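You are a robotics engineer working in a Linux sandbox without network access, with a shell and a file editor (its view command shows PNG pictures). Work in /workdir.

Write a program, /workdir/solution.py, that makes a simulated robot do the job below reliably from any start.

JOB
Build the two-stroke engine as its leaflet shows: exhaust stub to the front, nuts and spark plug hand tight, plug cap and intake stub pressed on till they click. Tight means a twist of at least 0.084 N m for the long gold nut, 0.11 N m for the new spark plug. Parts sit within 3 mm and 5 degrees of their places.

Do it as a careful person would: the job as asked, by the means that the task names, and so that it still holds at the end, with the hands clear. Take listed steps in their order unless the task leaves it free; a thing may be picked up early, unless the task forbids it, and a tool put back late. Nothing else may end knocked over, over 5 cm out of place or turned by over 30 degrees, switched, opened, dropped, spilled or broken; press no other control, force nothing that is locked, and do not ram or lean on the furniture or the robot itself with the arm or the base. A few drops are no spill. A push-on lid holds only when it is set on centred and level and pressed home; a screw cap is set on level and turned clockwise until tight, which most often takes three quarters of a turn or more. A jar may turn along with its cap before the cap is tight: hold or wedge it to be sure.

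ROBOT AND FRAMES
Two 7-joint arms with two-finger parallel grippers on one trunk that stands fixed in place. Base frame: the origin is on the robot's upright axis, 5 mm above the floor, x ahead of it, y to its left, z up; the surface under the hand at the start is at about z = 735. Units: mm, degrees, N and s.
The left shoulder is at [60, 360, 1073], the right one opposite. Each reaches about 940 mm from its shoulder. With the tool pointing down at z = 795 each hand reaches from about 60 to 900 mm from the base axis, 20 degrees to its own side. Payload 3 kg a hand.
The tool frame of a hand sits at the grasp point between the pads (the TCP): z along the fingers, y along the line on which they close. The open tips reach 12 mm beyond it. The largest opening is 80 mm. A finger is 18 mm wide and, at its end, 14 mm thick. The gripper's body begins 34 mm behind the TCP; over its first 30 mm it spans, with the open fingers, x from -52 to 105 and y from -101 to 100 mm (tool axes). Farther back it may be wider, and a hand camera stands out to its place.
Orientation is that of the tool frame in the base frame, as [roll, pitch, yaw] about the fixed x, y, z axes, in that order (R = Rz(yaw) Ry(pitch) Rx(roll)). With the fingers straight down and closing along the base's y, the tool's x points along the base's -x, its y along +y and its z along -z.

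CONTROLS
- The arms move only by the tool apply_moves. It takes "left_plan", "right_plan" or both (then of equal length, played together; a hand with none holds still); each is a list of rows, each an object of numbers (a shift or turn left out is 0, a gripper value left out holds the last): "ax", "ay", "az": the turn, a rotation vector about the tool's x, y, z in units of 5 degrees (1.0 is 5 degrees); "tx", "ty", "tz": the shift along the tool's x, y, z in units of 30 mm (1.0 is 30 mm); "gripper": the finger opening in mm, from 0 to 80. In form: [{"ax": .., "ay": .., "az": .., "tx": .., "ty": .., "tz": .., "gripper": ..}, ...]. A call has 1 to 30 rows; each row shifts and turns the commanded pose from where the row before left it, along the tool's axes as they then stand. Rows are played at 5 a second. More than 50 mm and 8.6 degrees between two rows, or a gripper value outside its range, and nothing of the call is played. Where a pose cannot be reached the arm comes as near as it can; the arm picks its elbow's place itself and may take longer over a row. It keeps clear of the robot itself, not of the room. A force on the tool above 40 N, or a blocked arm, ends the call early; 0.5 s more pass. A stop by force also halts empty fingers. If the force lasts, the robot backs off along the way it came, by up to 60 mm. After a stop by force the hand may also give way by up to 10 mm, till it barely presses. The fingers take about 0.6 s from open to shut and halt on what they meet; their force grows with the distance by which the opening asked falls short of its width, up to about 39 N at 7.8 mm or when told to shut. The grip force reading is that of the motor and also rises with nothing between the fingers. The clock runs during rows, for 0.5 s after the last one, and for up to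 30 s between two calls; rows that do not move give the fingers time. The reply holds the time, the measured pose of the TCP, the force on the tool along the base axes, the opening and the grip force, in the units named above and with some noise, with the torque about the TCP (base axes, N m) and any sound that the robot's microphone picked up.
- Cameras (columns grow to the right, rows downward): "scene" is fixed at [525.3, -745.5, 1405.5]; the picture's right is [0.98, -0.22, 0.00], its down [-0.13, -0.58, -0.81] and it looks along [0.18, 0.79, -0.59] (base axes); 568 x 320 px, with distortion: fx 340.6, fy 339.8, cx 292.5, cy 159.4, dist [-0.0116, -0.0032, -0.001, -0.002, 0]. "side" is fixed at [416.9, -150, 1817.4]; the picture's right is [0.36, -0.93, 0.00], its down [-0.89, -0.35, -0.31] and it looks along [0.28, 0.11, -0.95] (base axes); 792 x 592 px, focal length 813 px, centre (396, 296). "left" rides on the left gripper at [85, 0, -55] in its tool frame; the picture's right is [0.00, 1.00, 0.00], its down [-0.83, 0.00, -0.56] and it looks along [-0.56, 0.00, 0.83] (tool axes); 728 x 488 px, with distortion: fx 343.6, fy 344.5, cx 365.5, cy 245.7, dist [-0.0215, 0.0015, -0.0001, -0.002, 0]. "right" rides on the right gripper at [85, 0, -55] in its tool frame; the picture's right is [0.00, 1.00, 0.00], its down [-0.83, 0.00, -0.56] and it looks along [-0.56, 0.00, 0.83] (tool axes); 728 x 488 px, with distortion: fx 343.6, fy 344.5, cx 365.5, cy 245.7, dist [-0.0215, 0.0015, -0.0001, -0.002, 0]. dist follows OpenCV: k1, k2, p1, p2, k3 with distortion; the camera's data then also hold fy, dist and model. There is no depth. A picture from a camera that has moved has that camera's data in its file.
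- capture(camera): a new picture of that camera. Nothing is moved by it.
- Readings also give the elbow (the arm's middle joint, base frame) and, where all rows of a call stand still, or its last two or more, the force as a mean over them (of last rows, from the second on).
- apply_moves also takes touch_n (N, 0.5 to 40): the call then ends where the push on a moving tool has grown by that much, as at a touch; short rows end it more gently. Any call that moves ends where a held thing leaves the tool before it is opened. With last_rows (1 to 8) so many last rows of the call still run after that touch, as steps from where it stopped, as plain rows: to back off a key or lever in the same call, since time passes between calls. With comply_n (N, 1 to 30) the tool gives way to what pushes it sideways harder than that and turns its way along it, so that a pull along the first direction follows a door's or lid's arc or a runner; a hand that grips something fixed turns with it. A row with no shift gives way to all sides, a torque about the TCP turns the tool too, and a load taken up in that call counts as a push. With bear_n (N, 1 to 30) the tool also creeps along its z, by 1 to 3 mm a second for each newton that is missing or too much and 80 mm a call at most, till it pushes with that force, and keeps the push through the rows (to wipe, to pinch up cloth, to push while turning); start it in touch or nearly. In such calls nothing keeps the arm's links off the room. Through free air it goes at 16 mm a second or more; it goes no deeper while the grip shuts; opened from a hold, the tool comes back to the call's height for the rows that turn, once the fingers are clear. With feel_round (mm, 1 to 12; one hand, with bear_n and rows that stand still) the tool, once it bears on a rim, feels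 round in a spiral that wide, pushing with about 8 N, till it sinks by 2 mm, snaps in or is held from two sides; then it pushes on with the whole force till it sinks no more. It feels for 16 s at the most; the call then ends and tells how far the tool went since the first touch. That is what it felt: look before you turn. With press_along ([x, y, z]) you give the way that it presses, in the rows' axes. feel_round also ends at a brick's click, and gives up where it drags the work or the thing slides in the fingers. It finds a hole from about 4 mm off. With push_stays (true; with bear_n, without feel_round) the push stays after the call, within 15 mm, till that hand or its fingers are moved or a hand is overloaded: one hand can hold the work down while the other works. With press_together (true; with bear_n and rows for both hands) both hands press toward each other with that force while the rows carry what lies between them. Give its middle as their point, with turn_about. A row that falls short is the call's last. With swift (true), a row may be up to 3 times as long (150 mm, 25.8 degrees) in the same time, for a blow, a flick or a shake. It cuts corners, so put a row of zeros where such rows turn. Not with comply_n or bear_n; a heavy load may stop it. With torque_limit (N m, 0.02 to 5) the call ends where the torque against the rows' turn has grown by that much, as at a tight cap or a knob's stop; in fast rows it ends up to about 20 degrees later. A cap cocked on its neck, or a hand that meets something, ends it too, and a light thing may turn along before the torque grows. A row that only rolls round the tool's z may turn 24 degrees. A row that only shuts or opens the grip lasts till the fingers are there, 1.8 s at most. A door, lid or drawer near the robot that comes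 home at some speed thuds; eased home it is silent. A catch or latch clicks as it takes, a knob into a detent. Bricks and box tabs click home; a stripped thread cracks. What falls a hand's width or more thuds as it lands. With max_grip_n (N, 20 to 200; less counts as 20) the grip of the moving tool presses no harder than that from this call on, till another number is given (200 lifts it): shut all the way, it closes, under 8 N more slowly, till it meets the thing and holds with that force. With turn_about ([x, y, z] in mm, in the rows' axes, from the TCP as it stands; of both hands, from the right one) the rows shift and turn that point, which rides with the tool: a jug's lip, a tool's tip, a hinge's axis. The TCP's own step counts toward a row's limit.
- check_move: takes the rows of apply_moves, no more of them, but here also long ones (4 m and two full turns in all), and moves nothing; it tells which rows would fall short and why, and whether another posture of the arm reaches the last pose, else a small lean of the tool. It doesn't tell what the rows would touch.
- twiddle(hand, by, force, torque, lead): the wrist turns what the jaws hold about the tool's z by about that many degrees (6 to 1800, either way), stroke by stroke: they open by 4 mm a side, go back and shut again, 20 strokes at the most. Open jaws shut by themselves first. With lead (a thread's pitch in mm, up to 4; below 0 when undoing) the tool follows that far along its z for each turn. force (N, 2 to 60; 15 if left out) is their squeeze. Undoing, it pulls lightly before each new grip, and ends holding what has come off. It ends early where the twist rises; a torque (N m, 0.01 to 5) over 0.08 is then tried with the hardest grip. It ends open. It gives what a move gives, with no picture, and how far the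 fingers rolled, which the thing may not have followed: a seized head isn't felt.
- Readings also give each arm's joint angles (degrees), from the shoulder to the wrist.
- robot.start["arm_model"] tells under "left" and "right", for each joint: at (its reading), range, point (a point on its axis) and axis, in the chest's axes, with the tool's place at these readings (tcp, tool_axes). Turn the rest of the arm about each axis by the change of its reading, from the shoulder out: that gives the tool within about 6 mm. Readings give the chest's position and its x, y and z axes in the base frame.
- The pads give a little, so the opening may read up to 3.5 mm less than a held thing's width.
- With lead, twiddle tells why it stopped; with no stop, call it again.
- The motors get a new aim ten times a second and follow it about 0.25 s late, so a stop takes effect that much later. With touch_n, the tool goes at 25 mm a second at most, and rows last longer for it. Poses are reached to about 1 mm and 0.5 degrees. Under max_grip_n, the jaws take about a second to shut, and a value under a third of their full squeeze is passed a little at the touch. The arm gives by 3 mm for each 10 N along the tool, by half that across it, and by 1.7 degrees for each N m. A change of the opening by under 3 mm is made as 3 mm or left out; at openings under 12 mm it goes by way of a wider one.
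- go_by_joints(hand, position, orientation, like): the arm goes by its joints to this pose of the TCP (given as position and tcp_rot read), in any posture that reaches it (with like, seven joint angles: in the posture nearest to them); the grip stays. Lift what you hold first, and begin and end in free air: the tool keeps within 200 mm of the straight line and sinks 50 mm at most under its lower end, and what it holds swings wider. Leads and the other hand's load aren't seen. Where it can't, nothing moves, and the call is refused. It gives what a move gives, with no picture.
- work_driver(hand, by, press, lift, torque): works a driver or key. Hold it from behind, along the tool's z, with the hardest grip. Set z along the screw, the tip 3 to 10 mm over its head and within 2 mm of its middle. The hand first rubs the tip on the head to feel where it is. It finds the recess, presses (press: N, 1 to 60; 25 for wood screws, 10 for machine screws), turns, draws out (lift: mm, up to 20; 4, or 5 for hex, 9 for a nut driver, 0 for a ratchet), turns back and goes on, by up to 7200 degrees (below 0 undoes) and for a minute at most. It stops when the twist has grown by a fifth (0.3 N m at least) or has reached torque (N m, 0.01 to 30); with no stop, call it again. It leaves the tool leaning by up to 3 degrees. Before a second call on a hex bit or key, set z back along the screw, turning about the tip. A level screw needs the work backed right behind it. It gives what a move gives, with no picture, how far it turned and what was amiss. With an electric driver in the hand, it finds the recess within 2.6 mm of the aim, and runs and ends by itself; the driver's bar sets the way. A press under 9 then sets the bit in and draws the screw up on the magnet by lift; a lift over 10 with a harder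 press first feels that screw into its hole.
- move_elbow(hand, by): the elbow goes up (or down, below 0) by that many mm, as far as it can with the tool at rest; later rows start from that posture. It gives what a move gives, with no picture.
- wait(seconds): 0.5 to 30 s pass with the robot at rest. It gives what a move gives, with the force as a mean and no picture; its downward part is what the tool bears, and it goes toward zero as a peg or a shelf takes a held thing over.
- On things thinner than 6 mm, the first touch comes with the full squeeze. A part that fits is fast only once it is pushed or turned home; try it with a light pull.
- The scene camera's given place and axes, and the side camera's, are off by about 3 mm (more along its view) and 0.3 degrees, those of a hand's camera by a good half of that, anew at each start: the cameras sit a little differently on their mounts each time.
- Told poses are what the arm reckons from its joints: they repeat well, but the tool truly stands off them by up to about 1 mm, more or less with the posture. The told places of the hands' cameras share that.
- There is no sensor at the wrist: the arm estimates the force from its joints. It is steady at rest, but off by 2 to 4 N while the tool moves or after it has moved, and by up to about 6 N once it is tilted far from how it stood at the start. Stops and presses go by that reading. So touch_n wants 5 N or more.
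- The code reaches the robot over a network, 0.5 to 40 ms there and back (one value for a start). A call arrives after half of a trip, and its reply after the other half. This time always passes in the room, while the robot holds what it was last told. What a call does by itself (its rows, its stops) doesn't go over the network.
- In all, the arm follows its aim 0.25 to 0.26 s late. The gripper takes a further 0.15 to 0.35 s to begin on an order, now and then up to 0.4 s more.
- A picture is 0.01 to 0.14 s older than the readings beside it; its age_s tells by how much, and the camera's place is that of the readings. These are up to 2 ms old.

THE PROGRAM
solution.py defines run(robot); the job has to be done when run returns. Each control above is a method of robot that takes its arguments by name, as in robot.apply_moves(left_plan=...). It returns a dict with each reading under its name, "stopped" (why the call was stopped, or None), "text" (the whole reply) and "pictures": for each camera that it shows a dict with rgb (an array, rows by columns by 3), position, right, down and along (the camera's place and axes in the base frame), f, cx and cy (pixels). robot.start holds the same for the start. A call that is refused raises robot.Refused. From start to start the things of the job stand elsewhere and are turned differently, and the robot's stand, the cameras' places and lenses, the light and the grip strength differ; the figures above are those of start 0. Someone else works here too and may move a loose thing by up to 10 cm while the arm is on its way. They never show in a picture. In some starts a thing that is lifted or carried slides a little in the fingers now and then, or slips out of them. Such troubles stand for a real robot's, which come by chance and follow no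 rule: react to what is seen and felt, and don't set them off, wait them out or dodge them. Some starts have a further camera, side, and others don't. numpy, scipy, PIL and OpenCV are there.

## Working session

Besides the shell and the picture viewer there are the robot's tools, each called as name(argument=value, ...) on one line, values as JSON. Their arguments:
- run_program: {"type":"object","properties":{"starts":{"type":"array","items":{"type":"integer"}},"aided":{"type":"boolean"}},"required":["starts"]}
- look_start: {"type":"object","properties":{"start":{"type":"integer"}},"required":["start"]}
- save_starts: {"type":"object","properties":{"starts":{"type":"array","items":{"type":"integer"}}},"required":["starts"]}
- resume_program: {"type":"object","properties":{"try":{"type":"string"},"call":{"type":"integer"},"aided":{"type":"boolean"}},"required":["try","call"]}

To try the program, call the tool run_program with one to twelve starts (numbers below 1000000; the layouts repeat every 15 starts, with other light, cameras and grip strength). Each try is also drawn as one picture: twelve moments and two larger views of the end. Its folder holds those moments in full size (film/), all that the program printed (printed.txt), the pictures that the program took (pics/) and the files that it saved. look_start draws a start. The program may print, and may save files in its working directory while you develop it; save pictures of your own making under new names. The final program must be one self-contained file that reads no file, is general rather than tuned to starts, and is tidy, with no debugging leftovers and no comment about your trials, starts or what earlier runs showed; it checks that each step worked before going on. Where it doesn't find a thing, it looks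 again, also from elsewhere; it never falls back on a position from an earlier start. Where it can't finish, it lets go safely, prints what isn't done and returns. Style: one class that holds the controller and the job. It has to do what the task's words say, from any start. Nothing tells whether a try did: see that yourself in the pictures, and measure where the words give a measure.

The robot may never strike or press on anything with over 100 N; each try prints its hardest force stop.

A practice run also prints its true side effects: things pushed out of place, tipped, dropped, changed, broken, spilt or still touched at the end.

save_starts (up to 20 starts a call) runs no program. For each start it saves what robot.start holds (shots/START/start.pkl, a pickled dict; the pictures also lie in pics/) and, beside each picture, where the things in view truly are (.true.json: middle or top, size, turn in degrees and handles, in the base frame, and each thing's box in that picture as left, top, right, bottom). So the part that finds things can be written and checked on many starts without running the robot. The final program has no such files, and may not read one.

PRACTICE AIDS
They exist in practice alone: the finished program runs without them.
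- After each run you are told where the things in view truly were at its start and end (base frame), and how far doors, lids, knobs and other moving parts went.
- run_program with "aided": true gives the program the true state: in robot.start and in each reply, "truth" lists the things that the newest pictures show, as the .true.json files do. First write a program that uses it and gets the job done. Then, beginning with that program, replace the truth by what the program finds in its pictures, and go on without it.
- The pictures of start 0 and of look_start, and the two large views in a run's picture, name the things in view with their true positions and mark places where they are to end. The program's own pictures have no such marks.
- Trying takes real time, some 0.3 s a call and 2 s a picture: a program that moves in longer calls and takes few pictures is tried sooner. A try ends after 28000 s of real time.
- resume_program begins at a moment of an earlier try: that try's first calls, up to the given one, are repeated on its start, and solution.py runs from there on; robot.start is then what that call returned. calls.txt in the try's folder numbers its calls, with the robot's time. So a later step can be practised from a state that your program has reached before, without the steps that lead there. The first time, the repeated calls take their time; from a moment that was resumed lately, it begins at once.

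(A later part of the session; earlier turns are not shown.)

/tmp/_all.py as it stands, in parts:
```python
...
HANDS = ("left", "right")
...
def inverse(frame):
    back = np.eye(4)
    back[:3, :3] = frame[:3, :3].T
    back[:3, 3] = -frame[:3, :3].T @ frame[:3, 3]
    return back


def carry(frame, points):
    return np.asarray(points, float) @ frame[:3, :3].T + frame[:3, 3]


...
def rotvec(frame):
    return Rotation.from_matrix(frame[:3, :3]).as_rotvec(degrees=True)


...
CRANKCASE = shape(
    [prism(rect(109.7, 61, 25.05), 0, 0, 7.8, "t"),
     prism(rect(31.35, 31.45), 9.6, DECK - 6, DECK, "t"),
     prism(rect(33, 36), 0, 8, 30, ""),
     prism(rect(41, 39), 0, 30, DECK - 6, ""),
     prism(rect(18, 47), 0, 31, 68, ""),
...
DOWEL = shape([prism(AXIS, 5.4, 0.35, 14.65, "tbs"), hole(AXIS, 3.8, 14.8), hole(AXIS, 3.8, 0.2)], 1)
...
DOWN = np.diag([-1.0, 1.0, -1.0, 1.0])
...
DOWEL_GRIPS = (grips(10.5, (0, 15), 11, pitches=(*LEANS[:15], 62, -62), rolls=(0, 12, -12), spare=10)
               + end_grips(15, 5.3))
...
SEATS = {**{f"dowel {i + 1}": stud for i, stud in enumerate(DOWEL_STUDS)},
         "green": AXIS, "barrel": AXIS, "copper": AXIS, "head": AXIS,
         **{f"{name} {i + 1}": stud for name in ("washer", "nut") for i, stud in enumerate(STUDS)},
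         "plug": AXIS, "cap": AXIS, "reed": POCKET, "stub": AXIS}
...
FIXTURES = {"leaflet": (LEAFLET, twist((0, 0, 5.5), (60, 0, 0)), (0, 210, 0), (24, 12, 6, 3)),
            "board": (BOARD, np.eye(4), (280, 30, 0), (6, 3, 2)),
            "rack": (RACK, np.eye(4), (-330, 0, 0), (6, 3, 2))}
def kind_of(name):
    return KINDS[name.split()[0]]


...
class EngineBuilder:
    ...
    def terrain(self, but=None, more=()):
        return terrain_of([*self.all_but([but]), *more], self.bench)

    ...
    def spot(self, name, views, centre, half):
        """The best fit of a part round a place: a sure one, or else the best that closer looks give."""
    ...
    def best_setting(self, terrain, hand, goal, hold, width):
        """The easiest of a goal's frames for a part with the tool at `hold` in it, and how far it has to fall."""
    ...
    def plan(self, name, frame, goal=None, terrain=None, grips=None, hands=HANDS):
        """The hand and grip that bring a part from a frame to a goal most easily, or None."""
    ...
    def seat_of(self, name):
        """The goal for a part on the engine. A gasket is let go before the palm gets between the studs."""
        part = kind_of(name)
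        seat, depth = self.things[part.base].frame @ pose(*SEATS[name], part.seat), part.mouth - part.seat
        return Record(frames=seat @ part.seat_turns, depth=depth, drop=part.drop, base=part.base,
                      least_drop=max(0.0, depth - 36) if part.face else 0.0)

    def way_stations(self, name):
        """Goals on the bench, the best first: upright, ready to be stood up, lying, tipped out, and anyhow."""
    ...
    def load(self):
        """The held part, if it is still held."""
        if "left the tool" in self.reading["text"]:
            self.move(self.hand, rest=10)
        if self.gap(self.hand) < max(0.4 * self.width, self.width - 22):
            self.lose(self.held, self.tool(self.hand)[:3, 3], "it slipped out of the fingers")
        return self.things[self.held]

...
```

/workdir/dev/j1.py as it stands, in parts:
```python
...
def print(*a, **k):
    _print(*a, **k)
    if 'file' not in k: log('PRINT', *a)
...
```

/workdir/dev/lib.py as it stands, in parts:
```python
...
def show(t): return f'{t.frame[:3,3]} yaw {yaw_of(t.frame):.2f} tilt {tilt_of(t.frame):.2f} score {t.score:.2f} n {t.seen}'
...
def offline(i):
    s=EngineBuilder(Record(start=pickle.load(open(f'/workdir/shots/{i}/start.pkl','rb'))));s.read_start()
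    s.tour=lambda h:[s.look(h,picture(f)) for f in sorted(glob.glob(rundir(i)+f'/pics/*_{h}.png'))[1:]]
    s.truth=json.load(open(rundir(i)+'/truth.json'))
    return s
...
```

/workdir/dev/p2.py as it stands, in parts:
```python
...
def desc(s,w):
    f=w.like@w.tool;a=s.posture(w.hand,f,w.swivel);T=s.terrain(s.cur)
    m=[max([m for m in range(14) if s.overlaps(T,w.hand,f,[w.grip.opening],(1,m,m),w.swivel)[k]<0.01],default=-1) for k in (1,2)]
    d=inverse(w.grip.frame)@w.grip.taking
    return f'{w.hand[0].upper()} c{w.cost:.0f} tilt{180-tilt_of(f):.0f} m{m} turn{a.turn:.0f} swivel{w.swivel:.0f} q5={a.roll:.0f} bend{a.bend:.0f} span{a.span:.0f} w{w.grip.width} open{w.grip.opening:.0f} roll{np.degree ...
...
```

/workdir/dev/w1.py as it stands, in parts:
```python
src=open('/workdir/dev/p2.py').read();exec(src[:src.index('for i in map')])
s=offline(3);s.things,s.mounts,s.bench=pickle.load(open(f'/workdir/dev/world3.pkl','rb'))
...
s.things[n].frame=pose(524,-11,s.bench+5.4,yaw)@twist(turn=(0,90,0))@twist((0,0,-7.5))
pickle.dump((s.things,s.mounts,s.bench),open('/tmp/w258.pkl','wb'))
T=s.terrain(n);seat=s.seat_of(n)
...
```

```bash
cd /workdir; export OMP_NUM_THREADS=1; cat src/40_kinds.py; sed -n 1,60p dev/p2.py; grep -n "def easy" -A6 src/*.py; grep -n "DETOUR" src/*.py
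```

```text
# ------------------------------------------------------------------- steps

ROUND = 15              # the step in which the turns of a round part are tried
BLIND = 10              # the risk of a grip in which a part may turn anyhow
LEANS = (0, 12, -12, 24, -24, 35, -35, 45, -45, 54, -54, 70, -70, 90, -90, 112, -112, 135, -135, 158, -158, 180)


def grip_at(width, zone, spot, opening, play=0.0, pitch=0.0, roll=0.0, offset=(0.0, 0.0, 0.0), risk=0):
    """A way to hold a part that is so wide along a zone of points: tool poses in the part's frame.

    The pads take it at a spot, leaning by a pitch about their closing line; the spot could as well be turned by up to
    play degrees. A hand that is rolled or off centre as it closes (taking) pushes a light part into line (frame).
    A grip with a risk is only good for moving the part to a better place.
    """
    lean = twist(turn=(0, pitch, 0)) @ twist((-offset[0], 0, -PAD - offset[2]))
    return Record(width=width, zone=zone, spot=spot, opening=opening, play=play, frame=spot @ DOWN @ lean,
                  taking=spot @ DOWN @ twist(turn=(roll, 0, 0)) @ lean @ pose(y=-offset[1]),
                  plain=pitch == roll == 0, risk=risk, cost=(min(abs(pitch), 54) / 18) ** 2 + (roll / 7) ** 2 + risk)


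def grips(width, zone, height, spots=((0, 0, 0),), pitches=LEANS, rolls=(0,), spare=12.0, play=90.0, risk=0):
    """The usual grips at a height and at spots (x, y, yaw), where a part is so wide between the heights of a zone."""
    return [grip_at(width, np.linspace((x, y, zone[0]), (x, y, zone[1]), 21), pose(x, y, height, yaw), width + spare,
                    play, pitch, roll, risk=risk) for pitch in pitches for roll in rolls for x, y, yaw in spots]


def end_grips(length, radius, yaws=(0,), out=0.0, pitches=(0, 20, -20)):
    """Grips of a lying part by its two ends, out mm from its axis."""
    zone = np.linspace((-radius, 0, 0), (radius, 0, 0), 21)
    sides = [pose(yaw=yaw) @ pose(out, 0, length / 2) for yaw in yaws]
    return [grip_at(length, carry(side, zone), side @ pose(yaw=90) @ twist(turn=(90, 0, 0)) @ pose(yaw=flip),
                    length + 10, 4.0, pitch) for side in sides for flip in (0, 180) for pitch in pitches]


def blind_grips(model, frame):
    """Grips across the middle of a part, however it lies, from all sides."""
    for spot in inverse(frame) @ shifted(turns(60), carry(frame, model.middle)):
        points = carry(inverse(spot), model.skin)
        opening = 2 * np.abs(placed(np.array([pose(yaw=yaw) for yaw in (-30, 0, 30)]), points)[..., 1]).max() + 7
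        zone = np.outer(np.linspace(-1, 1, 21) * max(1, np.ptp(points[:, 2]) / 4), UP)
        if opening <= 80:
            yield grip_at(10, carry(spot, zone), spot, opening, 30, risk=BLIND)


def wall_spots(radius):
    """The spots for grips that have one finger in a part's bore."""
    return [(radius * x, radius * y, 90 * x * x + flip)
            for flip in (0, 180) for x, y in ((1, 0), (-1, 0), (0, 1), (0, -1))]


def bite_of(zone):
    """How well the pads cover a grip's zone that is given in the tool's frame; 1 is ample."""
    length = norm(zone[..., -1, :] - zone[..., 0, :], axis=-1).max()
    inside = np.minimum(PAD_HALF - np.abs(zone[..., 0]), np.minimum(TIP - zone[..., 2], zone[..., 2] + 5))
    return (inside > min(1.5, length / 5)).mean(-1) * length / min(length, 10)


def kind(label, model, holds, period, base, seat, mouth, drop, tumbles=(), two_ended=False, squeeze=200,
         lead=None, thread=0.0, pressed=False, face=None, gaps=(-4, 3)):
    """A kind of part. It looks the same every period degrees, and if two-ended also upside down.

    Its foot belongs at the height seat on its base, and meets its guide at the height mouth. It may be let go
    up to drop mm above the seat, and screws on from there by thread mm. tumbles are the turns in which it can lie
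    when it has fallen over. A flat ring shows its colour at the radius face. As it gives or turns in a grip, the
    fingers' opening may differ from the grip's width by gaps.
    """
    likes = turns(period)
    if two_ended:
        flip = twist(model.middle) @ twist(turn=(180, 0, 0)) @ pose(yaw=90 * (period == 180)) @ twist(-model.middle)
        likes = np.concatenate([likes, flip @ likes])
    spins = {60: (15, 30, 45), 180: (90,), 360: (90, 180, 270)}.get(period, ())
    twins = [pose(yaw=spin) for spin in (0, *spins)]        # the turns that a picture hardly tells apart
    twins += [twin @ twist(2 * model.middle * UP, UPSIDE_DOWN) for twin in twins if model is BARREL]
    rests = []
    for fallen in (twist(turn=turn) for turn in [(0, 0, 0), *tumbles]):
        yaws = turns(6)[:1 if period == ROUND else period // 6] if abs(fallen[2, 2]) > 0.9 else turns(12)
        fallen = grounded(model, fallen) if fallen[2, 2] < 1 else fallen
        rests.append(yaws[:15 if two_ended and period < 180 else None] @ fallen)
    return Record(label=label, model=model, grips=holds, period=period, likes=likes, base=base, seat=seat, mouth=mouth,
                  drop=drop, rests=rests, squeeze=squeeze, lead=lead, thread=thread, pressed=pressed, face=face,
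                  slides_down=two_ended and not lead, seat_turns=turns(ROUND if lead else period),
                  gaps=gaps, twins=twins, half_turns=likes[np.abs(likes[:, 0, 0]) > 0.99])


UPSIDE_DOWN = (180, 0, 0)
GASKET_GRIPS = (grips(64, (0.5, 2.5), 4.5, [(0, 0, 0), (0, 0, 90)], LEANS[:7], play=4)
                + grips(13, (0.5, 2.5), 4.5, wall_spots(25.5)[::2], LEANS[:7], play=4, risk=4))
DOWEL_GRIPS = (grips(10.5, (0, 15), 11, pitches=(*LEANS[:15], 62, -62), rolls=(0, 12, -12), spare=10)
               + end_grips(15, 5.3))
WASHER_GRIPS = grips(16.5, (0.5, 2.5), 5, pitches=LEANS[:11])
WASHER_GRIPS += [grip_at(16.5, WASHER_GRIPS[0].zone, pose(z=5), 28.5, 90, pitch, 0, (-5 * np.sign(pitch), 0, 0))
                 for pitch in (12, -12, 20, -20)]       # with the pads' lower corners
BARREL_GRIPS = (grips(26.5, (45, 61), 57, wall_spots(32.7), LEANS[:5], play=1)
                + grips(26.5, (1, 17), 5, wall_spots(32.7), (150, -150), play=1)
                + end_grips(61.5, 10, (0, 90, 180, 270), 29))
NUT_GRIPS = (grips(13, (0, 18), 12, [(0, 0, 30)], LEANS[:11]) + grips(14.5, (0, 18), 12, pitches=LEANS[7:15])
             + end_grips(18, 6.5))
PLUG_GRIPS = (grips(11.2, (28, 55), 42, [(0, 0, 0), (0, 0, 30)], (*LEANS[:17], 62, -62), spare=16)
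              + end_grips(65, 3))
STICK_GRIPS = grips(11.2, (28, 55), 49, [(0, 0, 0), (0, 0, 30)], (0, 45, -45, 62, -62), spare=16)
REED_GRIPS = (grips(36, (24.7, 33), 31, play=8) + grips(42, (24.7, 33), 31, [(0, 0, 90)], play=8)
              + grips(50, (24.7, 33), 31, [(0, 0, 51.4), (0, 0, -51.4)], LEANS[:7], play=10, risk=8)
              + grips(25.6, (6, 20), 12, [(0, 0, 90)], (128, -128, 140, -140, 150, -150, 180)))
KINDS = {
    "dowel": kind("dowel", DOWEL, DOWEL_GRIPS, ROUND,
                  "crankcase", DECK - 4.5, STUD_TOP, 95, [(0, 90, 0)], two_ended=True),
    "green": kind("green base gasket", BASE_GASKET, GASKET_GRIPS, 180,
                  "crankcase", DECK - 0.8, STUD_TOP, 95, two_ended=True, squeeze=20, face=26.5),
    "barrel": kind("cylinder barrel", BARREL, BARREL_GRIPS, 360,
                   "crankcase", DECK + 2, STUD_TOP, 9, [(0, 90, 0), (0, -90, 0), (-90, 0, 0), UPSIDE_DOWN]),
    "copper": kind("copper head gasket", HEAD_GASKET, GASKET_GRIPS, 180,
                   "crankcase", DECK + 63.3, STUD_TOP, 32, two_ended=True, squeeze=20, face=26.5),
    "head": kind("head", HEAD, grips(34, (10, 25.5), 20, [(0, 0, 90)], LEANS[:7], spare=10, play=1), 180,
                 "crankcase", DECK + 64.5, STUD_TOP, 8),
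    "washer": kind("washer", WASHER, WASHER_GRIPS, ROUND,
                   "crankcase", DECK + 91.1, STUD_TOP, 8, [(0, 90, 0)], two_ended=True, face=6.4),
    "nut": kind("long gold nut", NUT, NUT_GRIPS, 60,
                "crankcase", DECK + 100.3, STUD_TOP, 0, [(0, 90, 0)], two_ended=True, lead=1.0, thread=6.2),
    "plug": kind("spark plug", PLUG, PLUG_GRIPS, 60,
                 "head", 19, 25.7, 0, [(0, 90, 0), (0, 97, 0)], lead=1.25, thread=5.1),
    "cap": kind("plug cap", CAP, grips(20.6, (8, 42), 30) + end_grips(45.5, 8), ROUND,
                "plug", 37, 66, 0, [(0, 90, 0), UPSIDE_DOWN], pressed=True),
    "reed": kind("reed valve", REED, REED_GRIPS, 180,
                 "crankcase", INTAKE - 24, INTAKE, 8, [(56.5, 0, 0), (0, 71.5, 0), (82, 0, 0), UPSIDE_DOWN],
                 gaps=(-16, 9)),
    "stub": kind("intake stub", STUB, grips(26.2, (11, 37), 27), ROUND,
                 "reed", 28.2, 34, 0, [(0, 97, 0), UPSIDE_DOWN], pressed=True, gaps=(-15.5, 3)),
}

# The parts in the leaflet's order, each with its place on its base.
SEATS = {**{f"dowel {i + 1}": stud for i, stud in enumerate(DOWEL_STUDS)},
         "green": AXIS, "barrel": AXIS, "copper": AXIS, "head": AXIS,
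         **{f"{name} {i + 1}": stud for name in ("washer", "nut") for i, stud in enumerate(STUDS)},
         "plug": AXIS, "cap": AXIS, "reed": POCKET, "stub": AXIS}

# The pegs, holes and rails that the kit's holders have for the parts.
HOLDERS = {"green": ("rack", (0, -55, 15.6)), "copper": ("rack", (0, 55, 15.6)),
           **{f"washer {i + 1}": ("board", (x, -40, 23)) for i, x in enumerate(PEGS)},
           **{f"nut {i + 1}": ("board", (x, -92, 14)) for i, x in enumerate(PEGS)},
           "plug": ("board", (25, 20, 6.5)), "cap": ("board", (72, 75, 14)),
           "stub": ("board", (0, 85, 8.7)), "reed": ("board", (-68, 85.2, 5))}

# How each fixture leans, on which side of the crankcase it is sought, and how far its edges are followed.
FIXTURES = {"leaflet": (LEAFLET, twist((0, 0, 5.5), (60, 0, 0)), (0, 210, 0), (24, 12, 6, 3)),
            "board": (BOARD, np.eye(4), (280, 30, 0), (6, 3, 2)),
            "rack": (RACK, np.eye(4), (-330, 0, 0), (6, 3, 2))}


def kind_of(name):
    return KINDS[name.split()[0]]


exec(open('/workdir/dev/lib.py').read())
def desc(s,w):
    f=w.like@w.tool;a=s.posture(w.hand,f,w.swivel);T=s.terrain(s.cur)
    m=[max([m for m in range(14) if s.overlaps(T,w.hand,f,[w.grip.opening],(1,m,m),w.swivel)[k]<0.01],default=-1) for k in (1,2)]
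    d=inverse(w.grip.frame)@w.grip.taking
    return f'{w.hand[0].upper()} c{w.cost:.0f} tilt{180-tilt_of(f):.0f} m{m} turn{a.turn:.0f} swivel{w.swivel:.0f} q5={a.roll:.0f} bend{a.bend:.0f} span{a.span:.0f} w{w.grip.width} open{w.grip.opening:.0f} roll{np.degrees(f[2,1]):.0f} bite{bite_of(carry(inverse(w.tool),w.grip.zone)):.1f}'
class F(EngineBuilder):
    def take(s,n,w):
        s.cur=n;s.w=w
        if w.cost>6: s.out+=f'\n    {n} {desc(s,w)} {time.time()-s.t0:.0f}s'
    def put(s,g):
        b=s.best_setting(s.terrain(s.cur),s.w.hand,g,s.w.grip.frame,s.w.grip.width)
        s.things[s.cur].frame=b.frame
        if not g.base: s.out+=f' {s.cur}->bench tilt {tilt_of(b.frame):.0f}'
        return True
    def confirm(s,n): return 0
    def work_in(s,n): pass
    def screw_down(s,n):
        s.things[n].frame=raised(s.things[n].frame,-6)
        if not s.plan(n,s.things[n].frame,grips=kind_of(n).grips[:1]): s.out+=f' [{n} NO SCREW]'
    def persist(s,step,n,tries=1):
        try: step(n)
        except Setback as e: s.out+=f'\n    [{n} {e}]';s.things[n].frame=s.seat_of(n).frames[0]
for i in map(int,sys.argv[1:]):
    s=offline(i);s.__class__=F;s.things,s.mounts,s.bench=pickle.load(open(f'/workdir/dev/world{i}.pkl','rb'));s.t0=time.time();s.out=f'{i}:'
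    if 'dowel 2' not in s.things: s.register('dowel 2',guess(DOWEL,pose(568,37,s.bench+5.3,113)@twist(turn=(90,0,0))@pose(z=-7.5),[1]*6))
    
    for n,t in s.things.items(): t.model=kind_of(n).model if n in SEATS else CRANKCASE if n=='crankcase' else FIXTURES[n][0]
    s.clear_the_engine()
    for n in SEATS: s.install(n)
    print(s.out,f'| {time.time()-s.t0:.0f}s',flush=True)
src/50_arms.py:93:def easy(way):
src/50_arms.py-94-    return way and way.cost - way.toll < 15
src/50_arms.py-95-
src/50_arms.py-96-
src/50_arms.py-97-class Setback(Exception):
src/50_arms.py-98-    """A step went wrong and may be tried again."""
src/50_arms.py-99-
src/50_arms.py:5:DETOUR, NO_WAY = 7, 45  # the costs of setting a part down on the way and of a pose that will not do
src/60_plan.py:150:            toll = DETOUR * (detour + 2 * (detour >= self.stages.get(name, np.inf)))
```

```bash
cd /workdir; cat src/50_arms.py
```

```text
# -------------------------------------------------------------- controller

# How far a wrist is sent from its shoulder, its last joint from mid range, and the tool from pointing down.
USUAL, UTMOST = Record(reach=714, turn=150, tilt=63), Record(reach=717, turn=158, tilt=70)
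DETOUR, NO_WAY = 7, 45  # the costs of setting a part down on the way and of a pose that will not do


def arm_at(model, joints):
    """At joint angles: the tool's frame, two points on the forearm's axis, and how they all move for each degree."""
    frame, points, axes = np.eye(4), [], []
    for point, axis, angle in zip(np.array(model["point"]), np.array(model["axis"]), joints - model["at"]):
        points.append(carry(frame, point))
        axes.append(frame[:3, :3] @ axis)
        frame = frame @ twist(point, axis * angle) @ twist(-point)
    frame = frame @ twist(model["tcp"], rotvec(np.transpose(model["tool_axes"])))
    forearm = np.array([points[5], points[5] + 100 * axes[4] * np.sign(axes[4] @ (points[3] - points[5]))])
    tip, wrist, back = (np.radians(np.cross(axes, place - points)).T for place in (frame[:3, 3], *forearm))
    return frame, forearm, np.vstack([tip, np.transpose(axes), np.vstack([wrist, back]) * (np.arange(7) < 5)])


def joints_for(model, joints, target, forearm=None):
    """The joint angles that an arm comes to as its tool goes to a target, and if given its forearm near to a place."""
    weights = np.repeat([1.0, 0.0 if forearm is None else 0.03], 6)
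    for _ in range(70):
        frame, now, rates = arm_at(model, joints)
        miss = np.r_[target[:3, 3] - frame[:3, 3], rotvec(target @ inverse(frame)),
                     np.zeros(6) if forearm is None else np.ravel(forearm - now)]
        step = np.linalg.pinv(rates * weights[:, None]) @ (miss * weights)
        joints = joints + step / max(1.0, np.abs(step).max() / 3)
    return joints


def best_bred(rate, limits, chance):
    """The lowest cost that an evolution strategy finds for a variation of a grip or stroke, and that variation."""
    batches = chance.uniform(-limits, limits, (20, 3000, 7))
    best = np.vstack(batches)[np.argsort(np.ravel([rate(batch, thinning=31) for batch in batches]))[:200]]
    paths = np.zeros_like(best)
    for count, scatter in zip(np.geomspace(200, 3, 30).astype(int), np.geomspace(1.3, 0.15, 30)):
        brood = max(6, 240 // count), count
        steps = chance.normal(0, scatter, (*brood, 7)) * [5, 4, 6, 2, 6, 2, 8] * chance.uniform(0, 1, (*brood, 1))
        steps += paths[:count] * chance.uniform(0, 1, (*brood, 1))
        trials = np.clip(best[:count] + np.vstack([0 * steps[:1], steps]), -limits, limits)
        costs = np.hstack([rate(batch) for batch in np.array_split(np.vstack(trials), 1 + count // 50)])
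        costs = costs.reshape(-1, count)
        trials, order = trials[costs.argmin(0), np.arange(count)], np.argsort(costs.min(0))
        best, paths = trials[order], (0.6 * paths[:count] + trials - best[:count])[order]
        if costs.min() > NO_WAY + 25 * scatter:
            break
    return costs.min(), best[0]


def leaning(trials):
    """The tool's turns from pointing down, for variations that begin with a pitch, a roll and a yaw."""
    tools = np.tile(np.eye(4), (len(trials), 1, 1))
    tools[:, :3, :3] = Rotation.from_euler("ZXY", trials[:, 2::-1] * [-1, 1, 1], degrees=True).as_matrix()
    return DOWN @ tools


def room_left(clearance, hand, tools, arm, thinning):
    """How far the palm and the arm stay from all things."""
    return np.min([clearance(link, points[::thinning]) - depth for link, points, depth in (
        (tools, PALM, PALM_DEPTH), (tools, FLANGES[hand], ARM_DEPTH),
        (arm.wrist, WRIST, ARM_DEPTH), (arm.forearm, FOREARM, ARM_DEPTH))], 0)


def strokes_through(thing, stick, space, trials):
    """The tool's poses while the low end of a held stick sweeps through a part, and two places where it may end.

    Each variation of the stroke gives the tool's pitch, roll and yaw, and the stroke's length, heading and offset.
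    """
    tools, middle, body = leaning(trials), middle_of(thing), carry(thing.frame, thing.model.skin)
    radius, floor, height = norm((body - middle)[:, :2], axis=1).max(), body[:, 2].min(), np.ptp(body[:, 2])
    points, angles = placed(tools, stick), np.radians(trials[:, 4:5] + np.arange(0, 360, 18))
    sides = np.dstack([np.cos(angles), np.sin(angles), 0 * angles])
    way, lowest = sides[:, 0], points[..., 2:].min(1)
    shift = middle - points.mean(1, where=points[..., 2:] < lowest[:, None] + 8) + trials[:, 5:6] * np.cross(UP, way)
    shift[:, 2:] = floor + np.clip(height / 6, 1, 3) - lowest
    extent = (points @ sides.swapaxes(1, 2)).max(1, where=(points + shift[:, None])[..., 2:] < floor + height + 1,
                                                 initial=-np.inf)
    shifts = shift + np.linspace(-radius - 22, 45 + 4 * trials[:, 3], 13)[..., None] * way
    places = middle + np.multiply.outer((-2, 2), np.cross(UP, way)[:, None])
    for shift in shifts[:, :, None]:    # the part gives way by the shortest step that no wall bars
        steps = np.maximum(0, extent + radius - dot(places - shift, sides))[..., None]
        barred = height_at(space, places + steps * sides) < min(radius, height_at(space, middle)) - 1
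        places = np.take_along_axis(places + steps * sides, (steps + 99 * barred[..., None]).argmin(2)[..., None], 2)
    return shifted(tools, shifts), places[:, :, 0]


def cost_of(way):
    return way.cost


def easy(way):
    return way and way.cost - way.toll < 15


class Setback(Exception):
    """A step went wrong and may be tried again."""


class EngineBuilder:
    """Finds the kit, and fits its parts one by one in the leaflet's order."""

    def __init__(self, robot):
        self.robot = robot
        self.reading = robot.start
        self.aim = {hand: self.tool(hand) for hand in HANDS}
        self.things = {}
        self.fitted, self.missing, self.colours, self.stages = [], {}, {}, {}
        self.first_views, self.first_places, self.shunned, self.sounds = [], {}, [], set()
        self.hand, self.held, self.width, self.sought = "right", None, 0.0, None
        self.bench, self.chance = 740.0, np.random.default_rng(0)
        self.mounts, self.camera_in_tool, self.models, self.shoulder = {}, {}, {}, {}

    # ---- arms

    def call(self, control, **arguments):
        reply = getattr(self.robot, control)(**arguments)
        if "left_position" in reply:
            self.reading = reply
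        for heard in re.findall(r"heard: (.*)", reply["text"]):
            self.sounds.update(re.findall(r"[a-z]+", heard))
        return reply

    def tool(self, hand):
        frame = twist(self.reading[hand + "_position"])
        frame[:3, :3] = Rotation.from_euler("xyz", self.reading[hand + "_tcp_rot"], degrees=True).as_matrix()
        return frame

    def gap(self, hand):
        return self.reading[hand + "_finger_gap"]

    def arm_touches(self):
        return "leant on" in self.reading["text"]

    def move(self, hand, *targets, speed=235.0, gap=None, rest=0, **options):
        """Take the tool through the targets at a speed in mm/s. Tells whether it ran to the end."""
        rows, here = [], self.aim[hand]
        for target in targets:
            way, start = inverse(here) @ target, here
            count = int(np.ceil(max(norm(way[:3, 3]) * 5 / speed, norm(rotvec(way)) / 8.3, 1e-6)))
            for i in range(1, count + 1):
                there = between(start, target, i / count)
                step, here = inverse(here) @ there, there
                rows.append(dict(zip(("tx", "ty", "tz", "ax", "ay", "az"),
                                     map(float, np.r_[step[:3, 3] / 30, rotvec(step) / 5]))))
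        rows += [{} for _ in range(rest)]
        if gap is not None:
            rows[0]["gripper"] = float(gap)
        self.aim[hand] = here
        for first in range(0, len(rows), 30):
            reply = self.call("apply_moves", **{hand + "_plan": rows[first:first + 30]}, **options)
            if reply["stopped"] or "out of reach" in reply["text"] or "bear_n" in options:
                self.aim[hand] = self.tool(hand)
                return False
        return True

    def settle(self, hand, target, **options):
        """Move to a target in free air, and make up for a drift of the commanded pose."""
        for _ in range(3):
            if not self.move(hand, target, rest=1, **options) or self.arm_touches():
                break
            miss = inverse(target) @ self.tool(hand)
            if norm(miss[:3, 3]) < 1.0 and norm(rotvec(miss)) < 0.4:
                break
            self.aim[hand] = self.tool(hand)

    def set_gap(self, hand, gap, **options):
        self.move(hand, rest=1, gap=gap, **options)
        self.move(hand, rest=1)

    def posture(self, hand, frames, swivel=0.0):
        """The arm at tool poses, with its elbow up or swivelled aside by so many degrees."""
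        axis, across, side = frames[..., :3, 2], frames[..., :3, 0], SIDE[hand]
        flange = frames[..., :3, 3] - 207 * axis - self.shoulder[hand]
        outward, angle = unit(flange * [1, 1, 0]), np.radians(swivel)[..., None]
        for inertia in (0, 0.6, 0.6, 0.6):
            wrist = flange - 88 * outward
            span, line = np.maximum(norm(wrist, axis=-1, keepdims=True), 100.0), unit(wrist)
            corner = np.arccos(np.minimum(1.0, (span ** 2 + 392.8 ** 2 - 326.6 ** 2) / (785.6 * span))) + 0.212
            aside = unit(np.cross(UP, line))
            aside = aside * np.cos(angle) + np.cross(line, aside) * np.sin(angle)
            along = line * np.cos(corner) + np.cross(aside, line) * np.sin(corner)
            outward = unit(unit(np.cross(axis, np.cross(along, axis))) + inertia * outward)
        wrist, hinge = flange - 88 * outward, np.cross(outward, axis)
        upper = np.arccos(np.clip((span ** 2 + 326.6 ** 2 - 392.8 ** 2) / (653.2 * span), -1, 1)) + 0.255

        def frame_of(*columns):
            frame = np.array(frames)
            frame[..., :3, :] = np.stack(columns, -1)
            return shifted(frame, self.shoulder[hand])

        turn = np.degrees(np.arctan2(dot(np.cross(outward, across), axis), -dot(outward, across)))
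        return Record(wrist=frame_of(outward, -side * hinge, axis, flange),
                      forearm=frame_of(along, np.cross(along, hinge), -side * hinge, wrist),
                      span=norm(wrist, axis=-1), turn=wrap(turn + 45 * side), sideways=dot(axis, aside),
                      sag=angle_between(line * np.cos(upper) - np.cross(aside, line) * np.sin(upper), UP),
                      bend=angle_between(along, axis), roll=angle_between(hinge, aside), tilt=angle_between(axis, -UP))

    def effort(self, hand, arm, limits):
        """How awkward postures are for an arm, and by how much they pass its limits."""
        cost = ((np.maximum(0.0, arm.span - 640) / 45) ** 2 + ((arm.turn - 35 * SIDE[hand]) / 110) ** 2
                + 2 * arm.sideways ** 2 + (np.maximum(0.0, 22 - arm.bend) / 7) ** 2)
        excess = (250 - arm.span, arm.span - limits.reach, np.abs(arm.turn) - limits.turn, arm.tilt - limits.tilt,
                  8 - arm.bend, arm.roll - 115, arm.sag - 96)
        return cost, np.maximum(0.0, excess).sum(0)

    def strain(self, hand, frames):
        """How awkward tool poses are for an arm; infinite where they are out of its usual reach."""
        cost, excess = self.effort(hand, self.posture(hand, frames), USUAL)
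        return np.where(excess > 0, np.inf, cost)

    def within_reach(self, hand, frames):
        """The poses, drawn toward the shoulder as far as the arm needs."""
        for _ in range(4):
            wrist = self.posture(hand, frames).forearm[..., :3, 3] - self.shoulder[hand]
            excess = np.maximum(0.0, norm(wrist, axis=-1, keepdims=True) - UTMOST.reach)
            frames = shifted(frames, -unit(wrist * [1, 1, 0]) * excess)
        return frames

    def set_posture(self, hand, target, swivel, tolerance):
        """With the tool at rest, give the arm the posture from which its forearm comes to a target as planned."""
        model, reading = self.models[hand], self.reading
        start = np.array(reading[hand + "_joint angles"], float)
        here = arm_at(model, start)[0]
        to_model = here @ inverse(self.tool(hand))
        joints = joints_for(model, start, to_model @ target)
        planned = carry(to_model @ self.posture(hand, target, swivel).forearm, [(0, 0, 0), (-100, 0, 0)])
        if norm(arm_at(model, joints)[1] - planned, axis=1).max() < tolerance:
            return
        joints = joints_for(model, joints_for(model, joints, to_model @ target, planned), here)
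        if np.abs(joints - np.clip(joints, *np.sort(model["range"]).T)).max() > 5:
            return
        for stage in np.linspace(start, joints, 2 + int(np.abs(joints - start).max() / 18))[1:]:
            with suppress(self.robot.Refused):      # short stages keep the tool from swinging out
                if self.call("go_by_joints", hand=hand, like=joints_for(model, stage, here).tolist(),
                             position=reading[hand + "_position"], orientation=reading[hand + "_tcp_rot"])["stopped"]:
                    break
        self.aim[hand] = self.tool(hand)

    def all_but(self, names):
        return [thing for name, thing in self.things.items() if name not in names and not thing.held]

    def terrain(self, but=None, more=()):
        return terrain_of([*self.all_but([but]), *more], self.bench)

    def overlaps(self, terrain, hand, frames, gaps, margins, swivel=0.0):
        """How far tool poses have to rise till the fingers, the palm and the arm clear all things by their margins."""
        fingers, palm, arm = map(terrain, np.add(margins, (0, PALM_DEPTH, ARM_DEPTH)).tolist())
        posture = self.posture(hand, frames, swivel)
        jaws = np.vstack([fingers_at(max(round(gap), 14)).skin for gap in gaps])
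        links = (frames, FLANGES[hand]), (posture.wrist, WRIST), (posture.forearm, FOREARM)
        return np.array([depth_in(fingers, frames, jaws) + 0.7,
                         depth_in(palm, frames, PALM) + PALM_DEPTH + 2.5,
                         np.max([depth_in(arm, *link) for link in links], 0) + ARM_DEPTH + min(margins[2], NEAR)])

    def lift_needed(self, terrain, hand, frames, gaps, margins=LEAST, swivel=0.0):
        return self.overlaps(terrain, hand, frames, gaps, margins, swivel).max(0)

    def track(self, terrain, start, target):
        """The corners of a way that carries a load over other things as little as can be, and climbs in the open."""
        in_front = carry(self.things["crankcase"].frame, list(product(range(-240, 281, 40), (-130, -170, -210), [0])))
        corners, exposure = np.vstack([start, in_front[in_front[:, 0] > 430]]), 0.0
        for end, (margin, weight) in product((start, target), ((WIDE, 10), (FAR, 1))):
            under = 3 + weight * np.sqrt(np.abs(height_at(terrain(margin), np.linspace(end, corners, 40)) - self.bench))
            exposure += norm((corners - end)[:, :2], axis=1) * under.mean(0) + abs(target - start)[2] / 2 * under[-1]
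        corner = corners[exposure.argmin(), :2]
        return np.array([start, (*corner, start[2]), (*corner, target[2]), target])

    def route(self, terrain, hand, start, target, gap, load):
        """Poses that lead up, over all things and down to a target, turning the way that the wrist allows."""
        headings = [np.degrees(np.arctan2(-end[0, 1], end[1, 1])) for end in (start, target)]
        wanted = self.posture(hand, target).turn - SIDE[hand] * (self.reading[hand + "_joint angles"][6] + 45)
        turn = wanted + wrap(headings[1] - headings[0] - wanted)
        ends, last = (start[:3, 3], target[:3, 3]), pose(yaw=-turn) @ target
        corners = self.track(terrain, *ends) if load else np.array(ends)
        along = np.r_[0, np.cumsum(norm(np.diff(corners, axis=0), axis=1))]
        legs = 1 + int(max(np.hypot(turn, norm(rotvec(inverse(start) @ last))) / 8, along[-1] / 42))
        shares = np.linspace(0, 1, 3 * legs + 1)
        frames = np.array([pose(yaw=turn * share) @ between(start, last, share) for share in shares])
        frames[:, :3, 3] = np.transpose([np.interp(shares * along[-1], along, column) for column in corners.T])
        frames = self.within_reach(hand, frames)
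        lifts = self.lift_needed(terrain, hand, frames, (gap, gap / 3), AMPLE) + 14
        if load:
            lifts = np.maximum(lifts, depth_in(terrain(WIDE), frames @ load.frame, load.model.skin) + 12)
        heights = np.maximum(frames[:, 2, 3] + np.maximum(lifts, 0), self.bench + 95)
        heights = np.minimum(np.maximum.accumulate(heights), np.maximum.accumulate(heights[::-1])[::-1])
        lifts = maximum_filter1d(heights - frames[:, 2, 3], 7)[::3]
        return self.within_reach(hand, raised(frames[::3], lifts))

    def travel(self, hand, target, gap=None, load=None, descent=0.0, swivel=0.0):
        """Go to a pose, keeping the arm and its load well clear, ready for a descent. Tells whether it got there."""
        start = self.aim[hand] = self.tool(hand)
        terrain, bottom = self.terrain(), raised(target, -descent)
        route = self.route(terrain, hand, start, target, max(gap or 0.0, self.gap(hand)), load)
        if route[0][2, 3] > start[2, 3] + 5 and not self.move(hand, route[0], speed=150):
            return False
        self.set_posture(hand, self.tool(hand), 0.0, 30)
        if not self.move(hand, *route, gap=gap, speed=120 if load else 235):
            return False
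        close = self.overlaps(terrain, hand, bottom, [0], AMPLE, swivel)[2] > -15
        self.set_posture(hand, bottom, swivel, 3 if close else 40)
        self.aim[hand] = self.tool(hand)
        return self.move(hand, route[-1], target, speed=100, rest=1)

    def park(self, hand):
        spot = pose(400, 520 * SIDE[hand], self.bench + 440, 15 * SIDE[hand]) @ DOWN
        if norm(self.tool(hand)[:3, 3] - spot[:3, 3]) > 30:
            self.travel(hand, spot)

    def make_way_for(self, hand):
        self.park("left" if hand == "right" else "right")

    # ---- cameras

    def read_start(self):
        start = self.robot.start
        for hand in HANDS:
            self.mounts[hand] = guess(None, np.eye(4), [2, 2, 3, 0.25, 0.25, 0.25])
            told = make_view(start["pictures"][hand], self.mounts[hand]).told
            self.camera_in_tool[hand] = inverse(self.tool(hand)) @ told
            self.models[hand] = start["arm_model"][hand]
            self.shoulder[hand] = np.dot(self.models[hand]["point"][1], start["chest axes"]) + start["chest position"]

    def look(self, hand, picture=None):
        view = make_view(picture or self.call("capture", camera=hand)["pictures"][hand], self.mounts[hand])
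        view.tool = view.told @ inverse(self.camera_in_tool[hand])
        view.blockers = [("fingers", fingers_at(round(self.gap(hand) * 2) / 2), view.tool)]
        view.blockers += [(name, thing.model, frame_in(view, thing)) for name, thing in self.things.items()]
        return view
```

```bash
cd /workdir; export OMP_NUM_THREADS=1; cat dev/lib.py | head -50; cat > dev/w2.py <<'E'
src=open('/workdir/dev/p2.py').read();exec(src[:src.index('for i in map')])
s=offline(3);s.things,s.mounts,s.bench=pickle.load(open('/tmp/w258.pkl','rb'))
for n,t in s.things.items(): t.model=kind_of(n).model if n in SEATS else CRANKCASE if n=='crankcase' else FIXTURES[n][0]
n=s.cur='dowel 2';s.fitted=['dowel 1']
for k in ('crankcase','barrel','reed','head','board','rack',n): print(k,show(s.things[k]))
T=s.terrain(n);seat=s.seat_of(n);W=s.way_stations(n)
for g in DOWEL_GRIPS:
    c=[s.best_setting(T,h,seat,g.frame,g.width).cost for h in HANDS]
    c2=[s.best_setting(T,h,W[0],g.frame,g.width).cost for h in HANDS]
    print(round(g.cost,1),np.round(rotvec(inverse(g.spot@DOWN)@g.taking)),np.round(c,1),np.round(c2,1))
R=W[1].frames
print(len(R))
t0=time.time()
for f in R[:16]:
    w=s.plan(n,f,seat,T);w2=s.plan(n,f,W[0],T)
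    print(np.round(carry(f,DOWEL.middle)),np.round(f[:3,2],1),w and desc(s,w),'|',w2 and desc(s,w2),round(time.time()-t0))
E
python dev/w2.py
```

```text
import glob,json,sys,os,pickle
_src=''.join(open(f).read() for f in sorted(glob.glob('/workdir/src/*.py')))
open('/tmp/_all.py','w').write(_src)
exec(compile(_src,'/tmp/_all.py','exec'))
np.set_printoptions(precision=2,suppress=True,linewidth=180)
CAM_IN_TOOL=np.array([[0,-0.828,-0.5607,85],[1,0,0,0],[0,-0.5607,0.828,-55],[0,0,0,1.]])
def tilt_of(frame):
    return np.degrees(np.arccos(np.clip(frame[2, 2], -1, 1)))


def new_mount(): return guess(None,np.eye(4),[2,2,3,.25,.25,.25])
def loadview(path,mounts,gap=80):
    p=json.load(open(path.replace('.png','.json')));p['rgb']=cv2.imread(path)[:,:,::-1].copy()
    key=(path.split('/pics')[0],path.split('_')[-1][:-4])
    v=make_view(p,mounts.setdefault(key,new_mount()));v.path=path
    if key[1] in('left','right'):
        v.tool=v.told@inverse(CAM_IN_TOOL); v.blockers.append(('fingers',fingers_at(gap),v.tool))
    return v
def draw(view,things,sc=3,pad=25,reach=2,maxw=900):
    ms=[m for t in things if (m:=find_edges(view,t,reach))]
    if not ms: return np.zeros((10,10,3),np.uint8)
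    px=np.vstack([m.pixels for m in ms]);H,W=view.rgb.shape[:2]
    x0,y0=np.maximum(px.min(0)-pad,0).astype(int);x1,y1=np.minimum(px.max(0)+pad,[W,H]).astype(int)
    sc=min(sc,maxw/max(x1-x0,y1-y0))
    im=cv2.resize(view.rgb[y0:y1,x0:x1,::-1],None,fx=sc,fy=sc,interpolation=cv2.INTER_CUBIC)
    im=(255*(im/255.)**0.75).astype(np.uint8)
    for m in ms:
        ok=np.abs(edge_terms(m,0.8)[0])<0.8
        for p,o in zip(m.pixels,ok):
            cv2.circle(im,tuple(np.round((((p-[x0,y0]+.5)*sc-.5)*8)).astype(int)),9,(0,255,0) if o else (255,0,255),-1,cv2.LINE_AA,3)
    return im[::-1,::-1].copy()
def montage(name,ims,cols=3):
    rows=[]
    for k in range(0,len(ims),cols):
        r=ims[k:k+cols];H=max(m.shape[0] for m in r)
        rows.append(np.hstack([np.pad(m,((0,H-m.shape[0]),(0,4),(0,0))) for m in r]))
    W=max(r.shape[1] for r in rows)
    cv2.imwrite(f'/workdir/view/{name}.png',np.vstack([np.pad(r,((0,4),(0,W-r.shape[1]),(0,0))) for r in rows]))
def show(t): return f'{t.frame[:3,3]} yaw {yaw_of(t.frame):.2f} tilt {tilt_of(t.frame):.2f} score {t.score:.2f} n {t.seen}'
def fitdims(build,dims,free,thing,views,reaches=(3,2,2),mounts=(),others=()):
    """joint refinement of the pose and of the free dimensions"""
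    for reach in reaches:
      for it in range(3):
        thing.model=build(Record(**dims))
        fit([thing]+list(others),views,(reach,),mounts)
        n=len(free)+6;A=np.diag(np.r_[1/thing.slack**2,np.ones(len(free))*0.3]);b=np.zeros(n)
        alts=[build(Record(**{**dims,k:dims[k]+1e-4})) for k in free]
        for v in views:
            m=find_edges(v,thing,reach)
            if not m: continue
crankcase [664.05 -26.02 746.  ] yaw -97.96 tilt 0.00 score 0.93 n 6417
barrel [515.94 109.27 746.24] yaw 117.92 tilt 0.10 score 0.87 n 1649
reed [474.44 -58.76 748.07] yaw -40.56 tilt 56.50 score 0.80 n 375
head [764.09 159.33 745.68] yaw 100.22 tilt 0.01 score 0.92 n 2682
board [ 567.14 -275.5   746.21] yaw -96.56 tilt 0.00 score 0.96 n 2303
rack [867.03 267.85 746.03] yaw -97.74 tilt 0.00 score 0.91 n 1661
dowel 2 [518.39 -15.98 751.4 ] yaw 41.61 tilt 90.00 score 0.69 n 432
0.0 [0. 0. 0.] [2.8 2.8] [2.6 2. ]
2.9 [12.  0.  0.] [2.8 2.8] [2.6 2. ]
2.9 [-12.   0.   0.] [2.8 2.8] [2.6 2. ]
0.4 [ 0. 12.  0.] [2.9 3. ] [1.6 2. ]
3.4 [12. 12.  1.] [2.9 3. ] [1.6 2. ]
3.4 [-12.  12.  -1.] [2.9 3. ] [1.6 2. ]
0.4 [  0. -12.   0.] [2.8 2.8] [inf inf]
3.4 [ 12. -12.  -1.] [2.8 2.8] [inf inf]
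3.4 [-12. -12.   1.] [2.8 2.8] [inf inf]
1.8 [ 0. 24.  0.] [3.5 3.3] [inf inf]
4.7 [12. 24.  3.] [3.5 3.3] [inf inf]
4.7 [-12.  24.  -3.] [3.5 3.3] [inf inf]
1.8 [  0. -24.   0.] [3.2 3.4] [inf inf]
4.7 [ 12. -24.  -3.] [3.2 3.4] [inf inf]
4.7 [-12. -24.   3.] [3.2 3.4] [inf inf]
3.8 [ 0. 35.  0.] [3.3 2.8] [1.5 inf]
6.7 [12. 35.  4.] [3.3 2.8] [1.5 inf]
6.7 [-12.  35.  -4.] [3.3 2.8] [1.5 inf]
3.8 [  0. -35.   0.] [3.5 3.8] [inf inf]
6.7 [ 12. -35.  -4.] [3.5 3.8] [inf inf]
6.7 [-12. -35.   4.] [3.5 3.8] [inf inf]
6.2 [ 0. 45.  0.] [2.9 2.9] [inf inf]
9.2 [11. 45.  5.] [2.9 2.9] [inf inf]
9.2 [-11.  45.  -5.] [2.9 2.9] [inf inf]
6.2 [  0. -45.   0.] [3.7 4.7] [inf inf]
9.2 [ 11. -45.  -5.] [3.7 4.7] [inf inf]
9.2 [-11. -45.   5.] [3.7 4.7] [inf inf]
9.0 [ 0. 54.  0.] [2.8 3.1] [inf inf]
11.9 [11. 54.  6.] [2.8 3.1] [inf inf]
11.9 [-11.  54.  -6.] [2.8 3.1] [inf inf]
9.0 [  0. -54.   0.] [3.6 5.3] [inf inf]
11.9 [ 11. -54.  -6.] [3.6 5.3] [inf inf]
11.9 [-11. -54.   6.] [3.6 5.3] [inf inf]
9.0 [ 0. 70.  0.] [inf inf] [inf inf]
11.9 [10. 70.  7.] [inf inf] [inf inf]
11.9 [-10.  70.  -7.] [inf inf] [inf inf]
9.0 [  0. -70.   0.] [inf inf] [inf inf]
11.9 [ 10. -70.  -7.] [inf inf] [inf inf]
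11.9 [-10. -70.   7.] [inf inf] [inf inf]
9.0 [ 0. 90.  0.] [inf inf] [inf inf]
11.9 [ 9. 90.  9.] [inf inf] [inf inf]
11.9 [-9. 90. -9.] [inf inf] [inf inf]
9.0 [ -0. -90.  -0.] [inf inf] [inf inf]
11.9 [  9. -90.  -9.] [inf inf] [inf inf]
11.9 [ -9. -90.   9.] [inf inf] [inf inf]
9.0 [ 0. 62.  0.] [3.2 3.2] [inf inf]
11.9 [11. 62.  6.] [3.2 3.2] [inf inf]
11.9 [-11.  62.  -6.] [3.2 3.2] [inf inf]
9.0 [  0. -62.   0.] [4.3 6. ] [inf inf]
11.9 [ 11. -62.  -6.] [4.3 6. ] [inf inf]
11.9 [-11. -62.   6.] [4.3 6. ] [inf inf]
0.0 [0. 0. 0.] [inf inf] [inf inf]
1.2 [ 0. 20.  0.] [inf inf] [inf inf]
1.2 [  0. -20.   0.] [inf inf] [inf inf]
0.0 [0. 0. 0.] [inf inf] [inf inf]
1.2 [-0. 20.  0.] [inf inf] [inf inf]
1.2 [ -0. -20.   0.] [inf inf] [inf inf]
12
[538.  -7. 751.] [-1. -0. -0.] None | None 1
[538.  -7. 751.] [-1. -0. -0.] None | None 1
[536.  -2. 751.] [-0.7 -0.7 -0. ] L c16 tilt36 m[7, 13] turn1 swivel0 q5=56 bend45 span542 w10.5 open20 roll0 bite0.5 | None 2
[536.  -2. 751.] [-0.7 -0.7 -0. ] L c16 tilt36 m[7, 13] turn1 swivel0 q5=56 bend45 span542 w10.5 open20 roll-0 bite0.5 | None 3
[525.  -2. 751.] [-0.7  0.7  0. ] None | None 4
[525.  -2. 751.] [-0.7  0.7  0. ] None | None 5
[523.  -7. 751.] [-1.  0.  0.] None | None 6
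[523.  -7. 751.] [-1.  0.  0.] None | None 6
[525. -13. 751.] [-0.7 -0.7  0. ] None | None 7
[525. -13. 751.] [-0.7 -0.7  0. ] None | None 8
[536. -13. 751.] [-0.7  0.7 -0. ] None | None 9
[536. -13. 751.] [-0.7  0.7 -0. ] None | None 10
```

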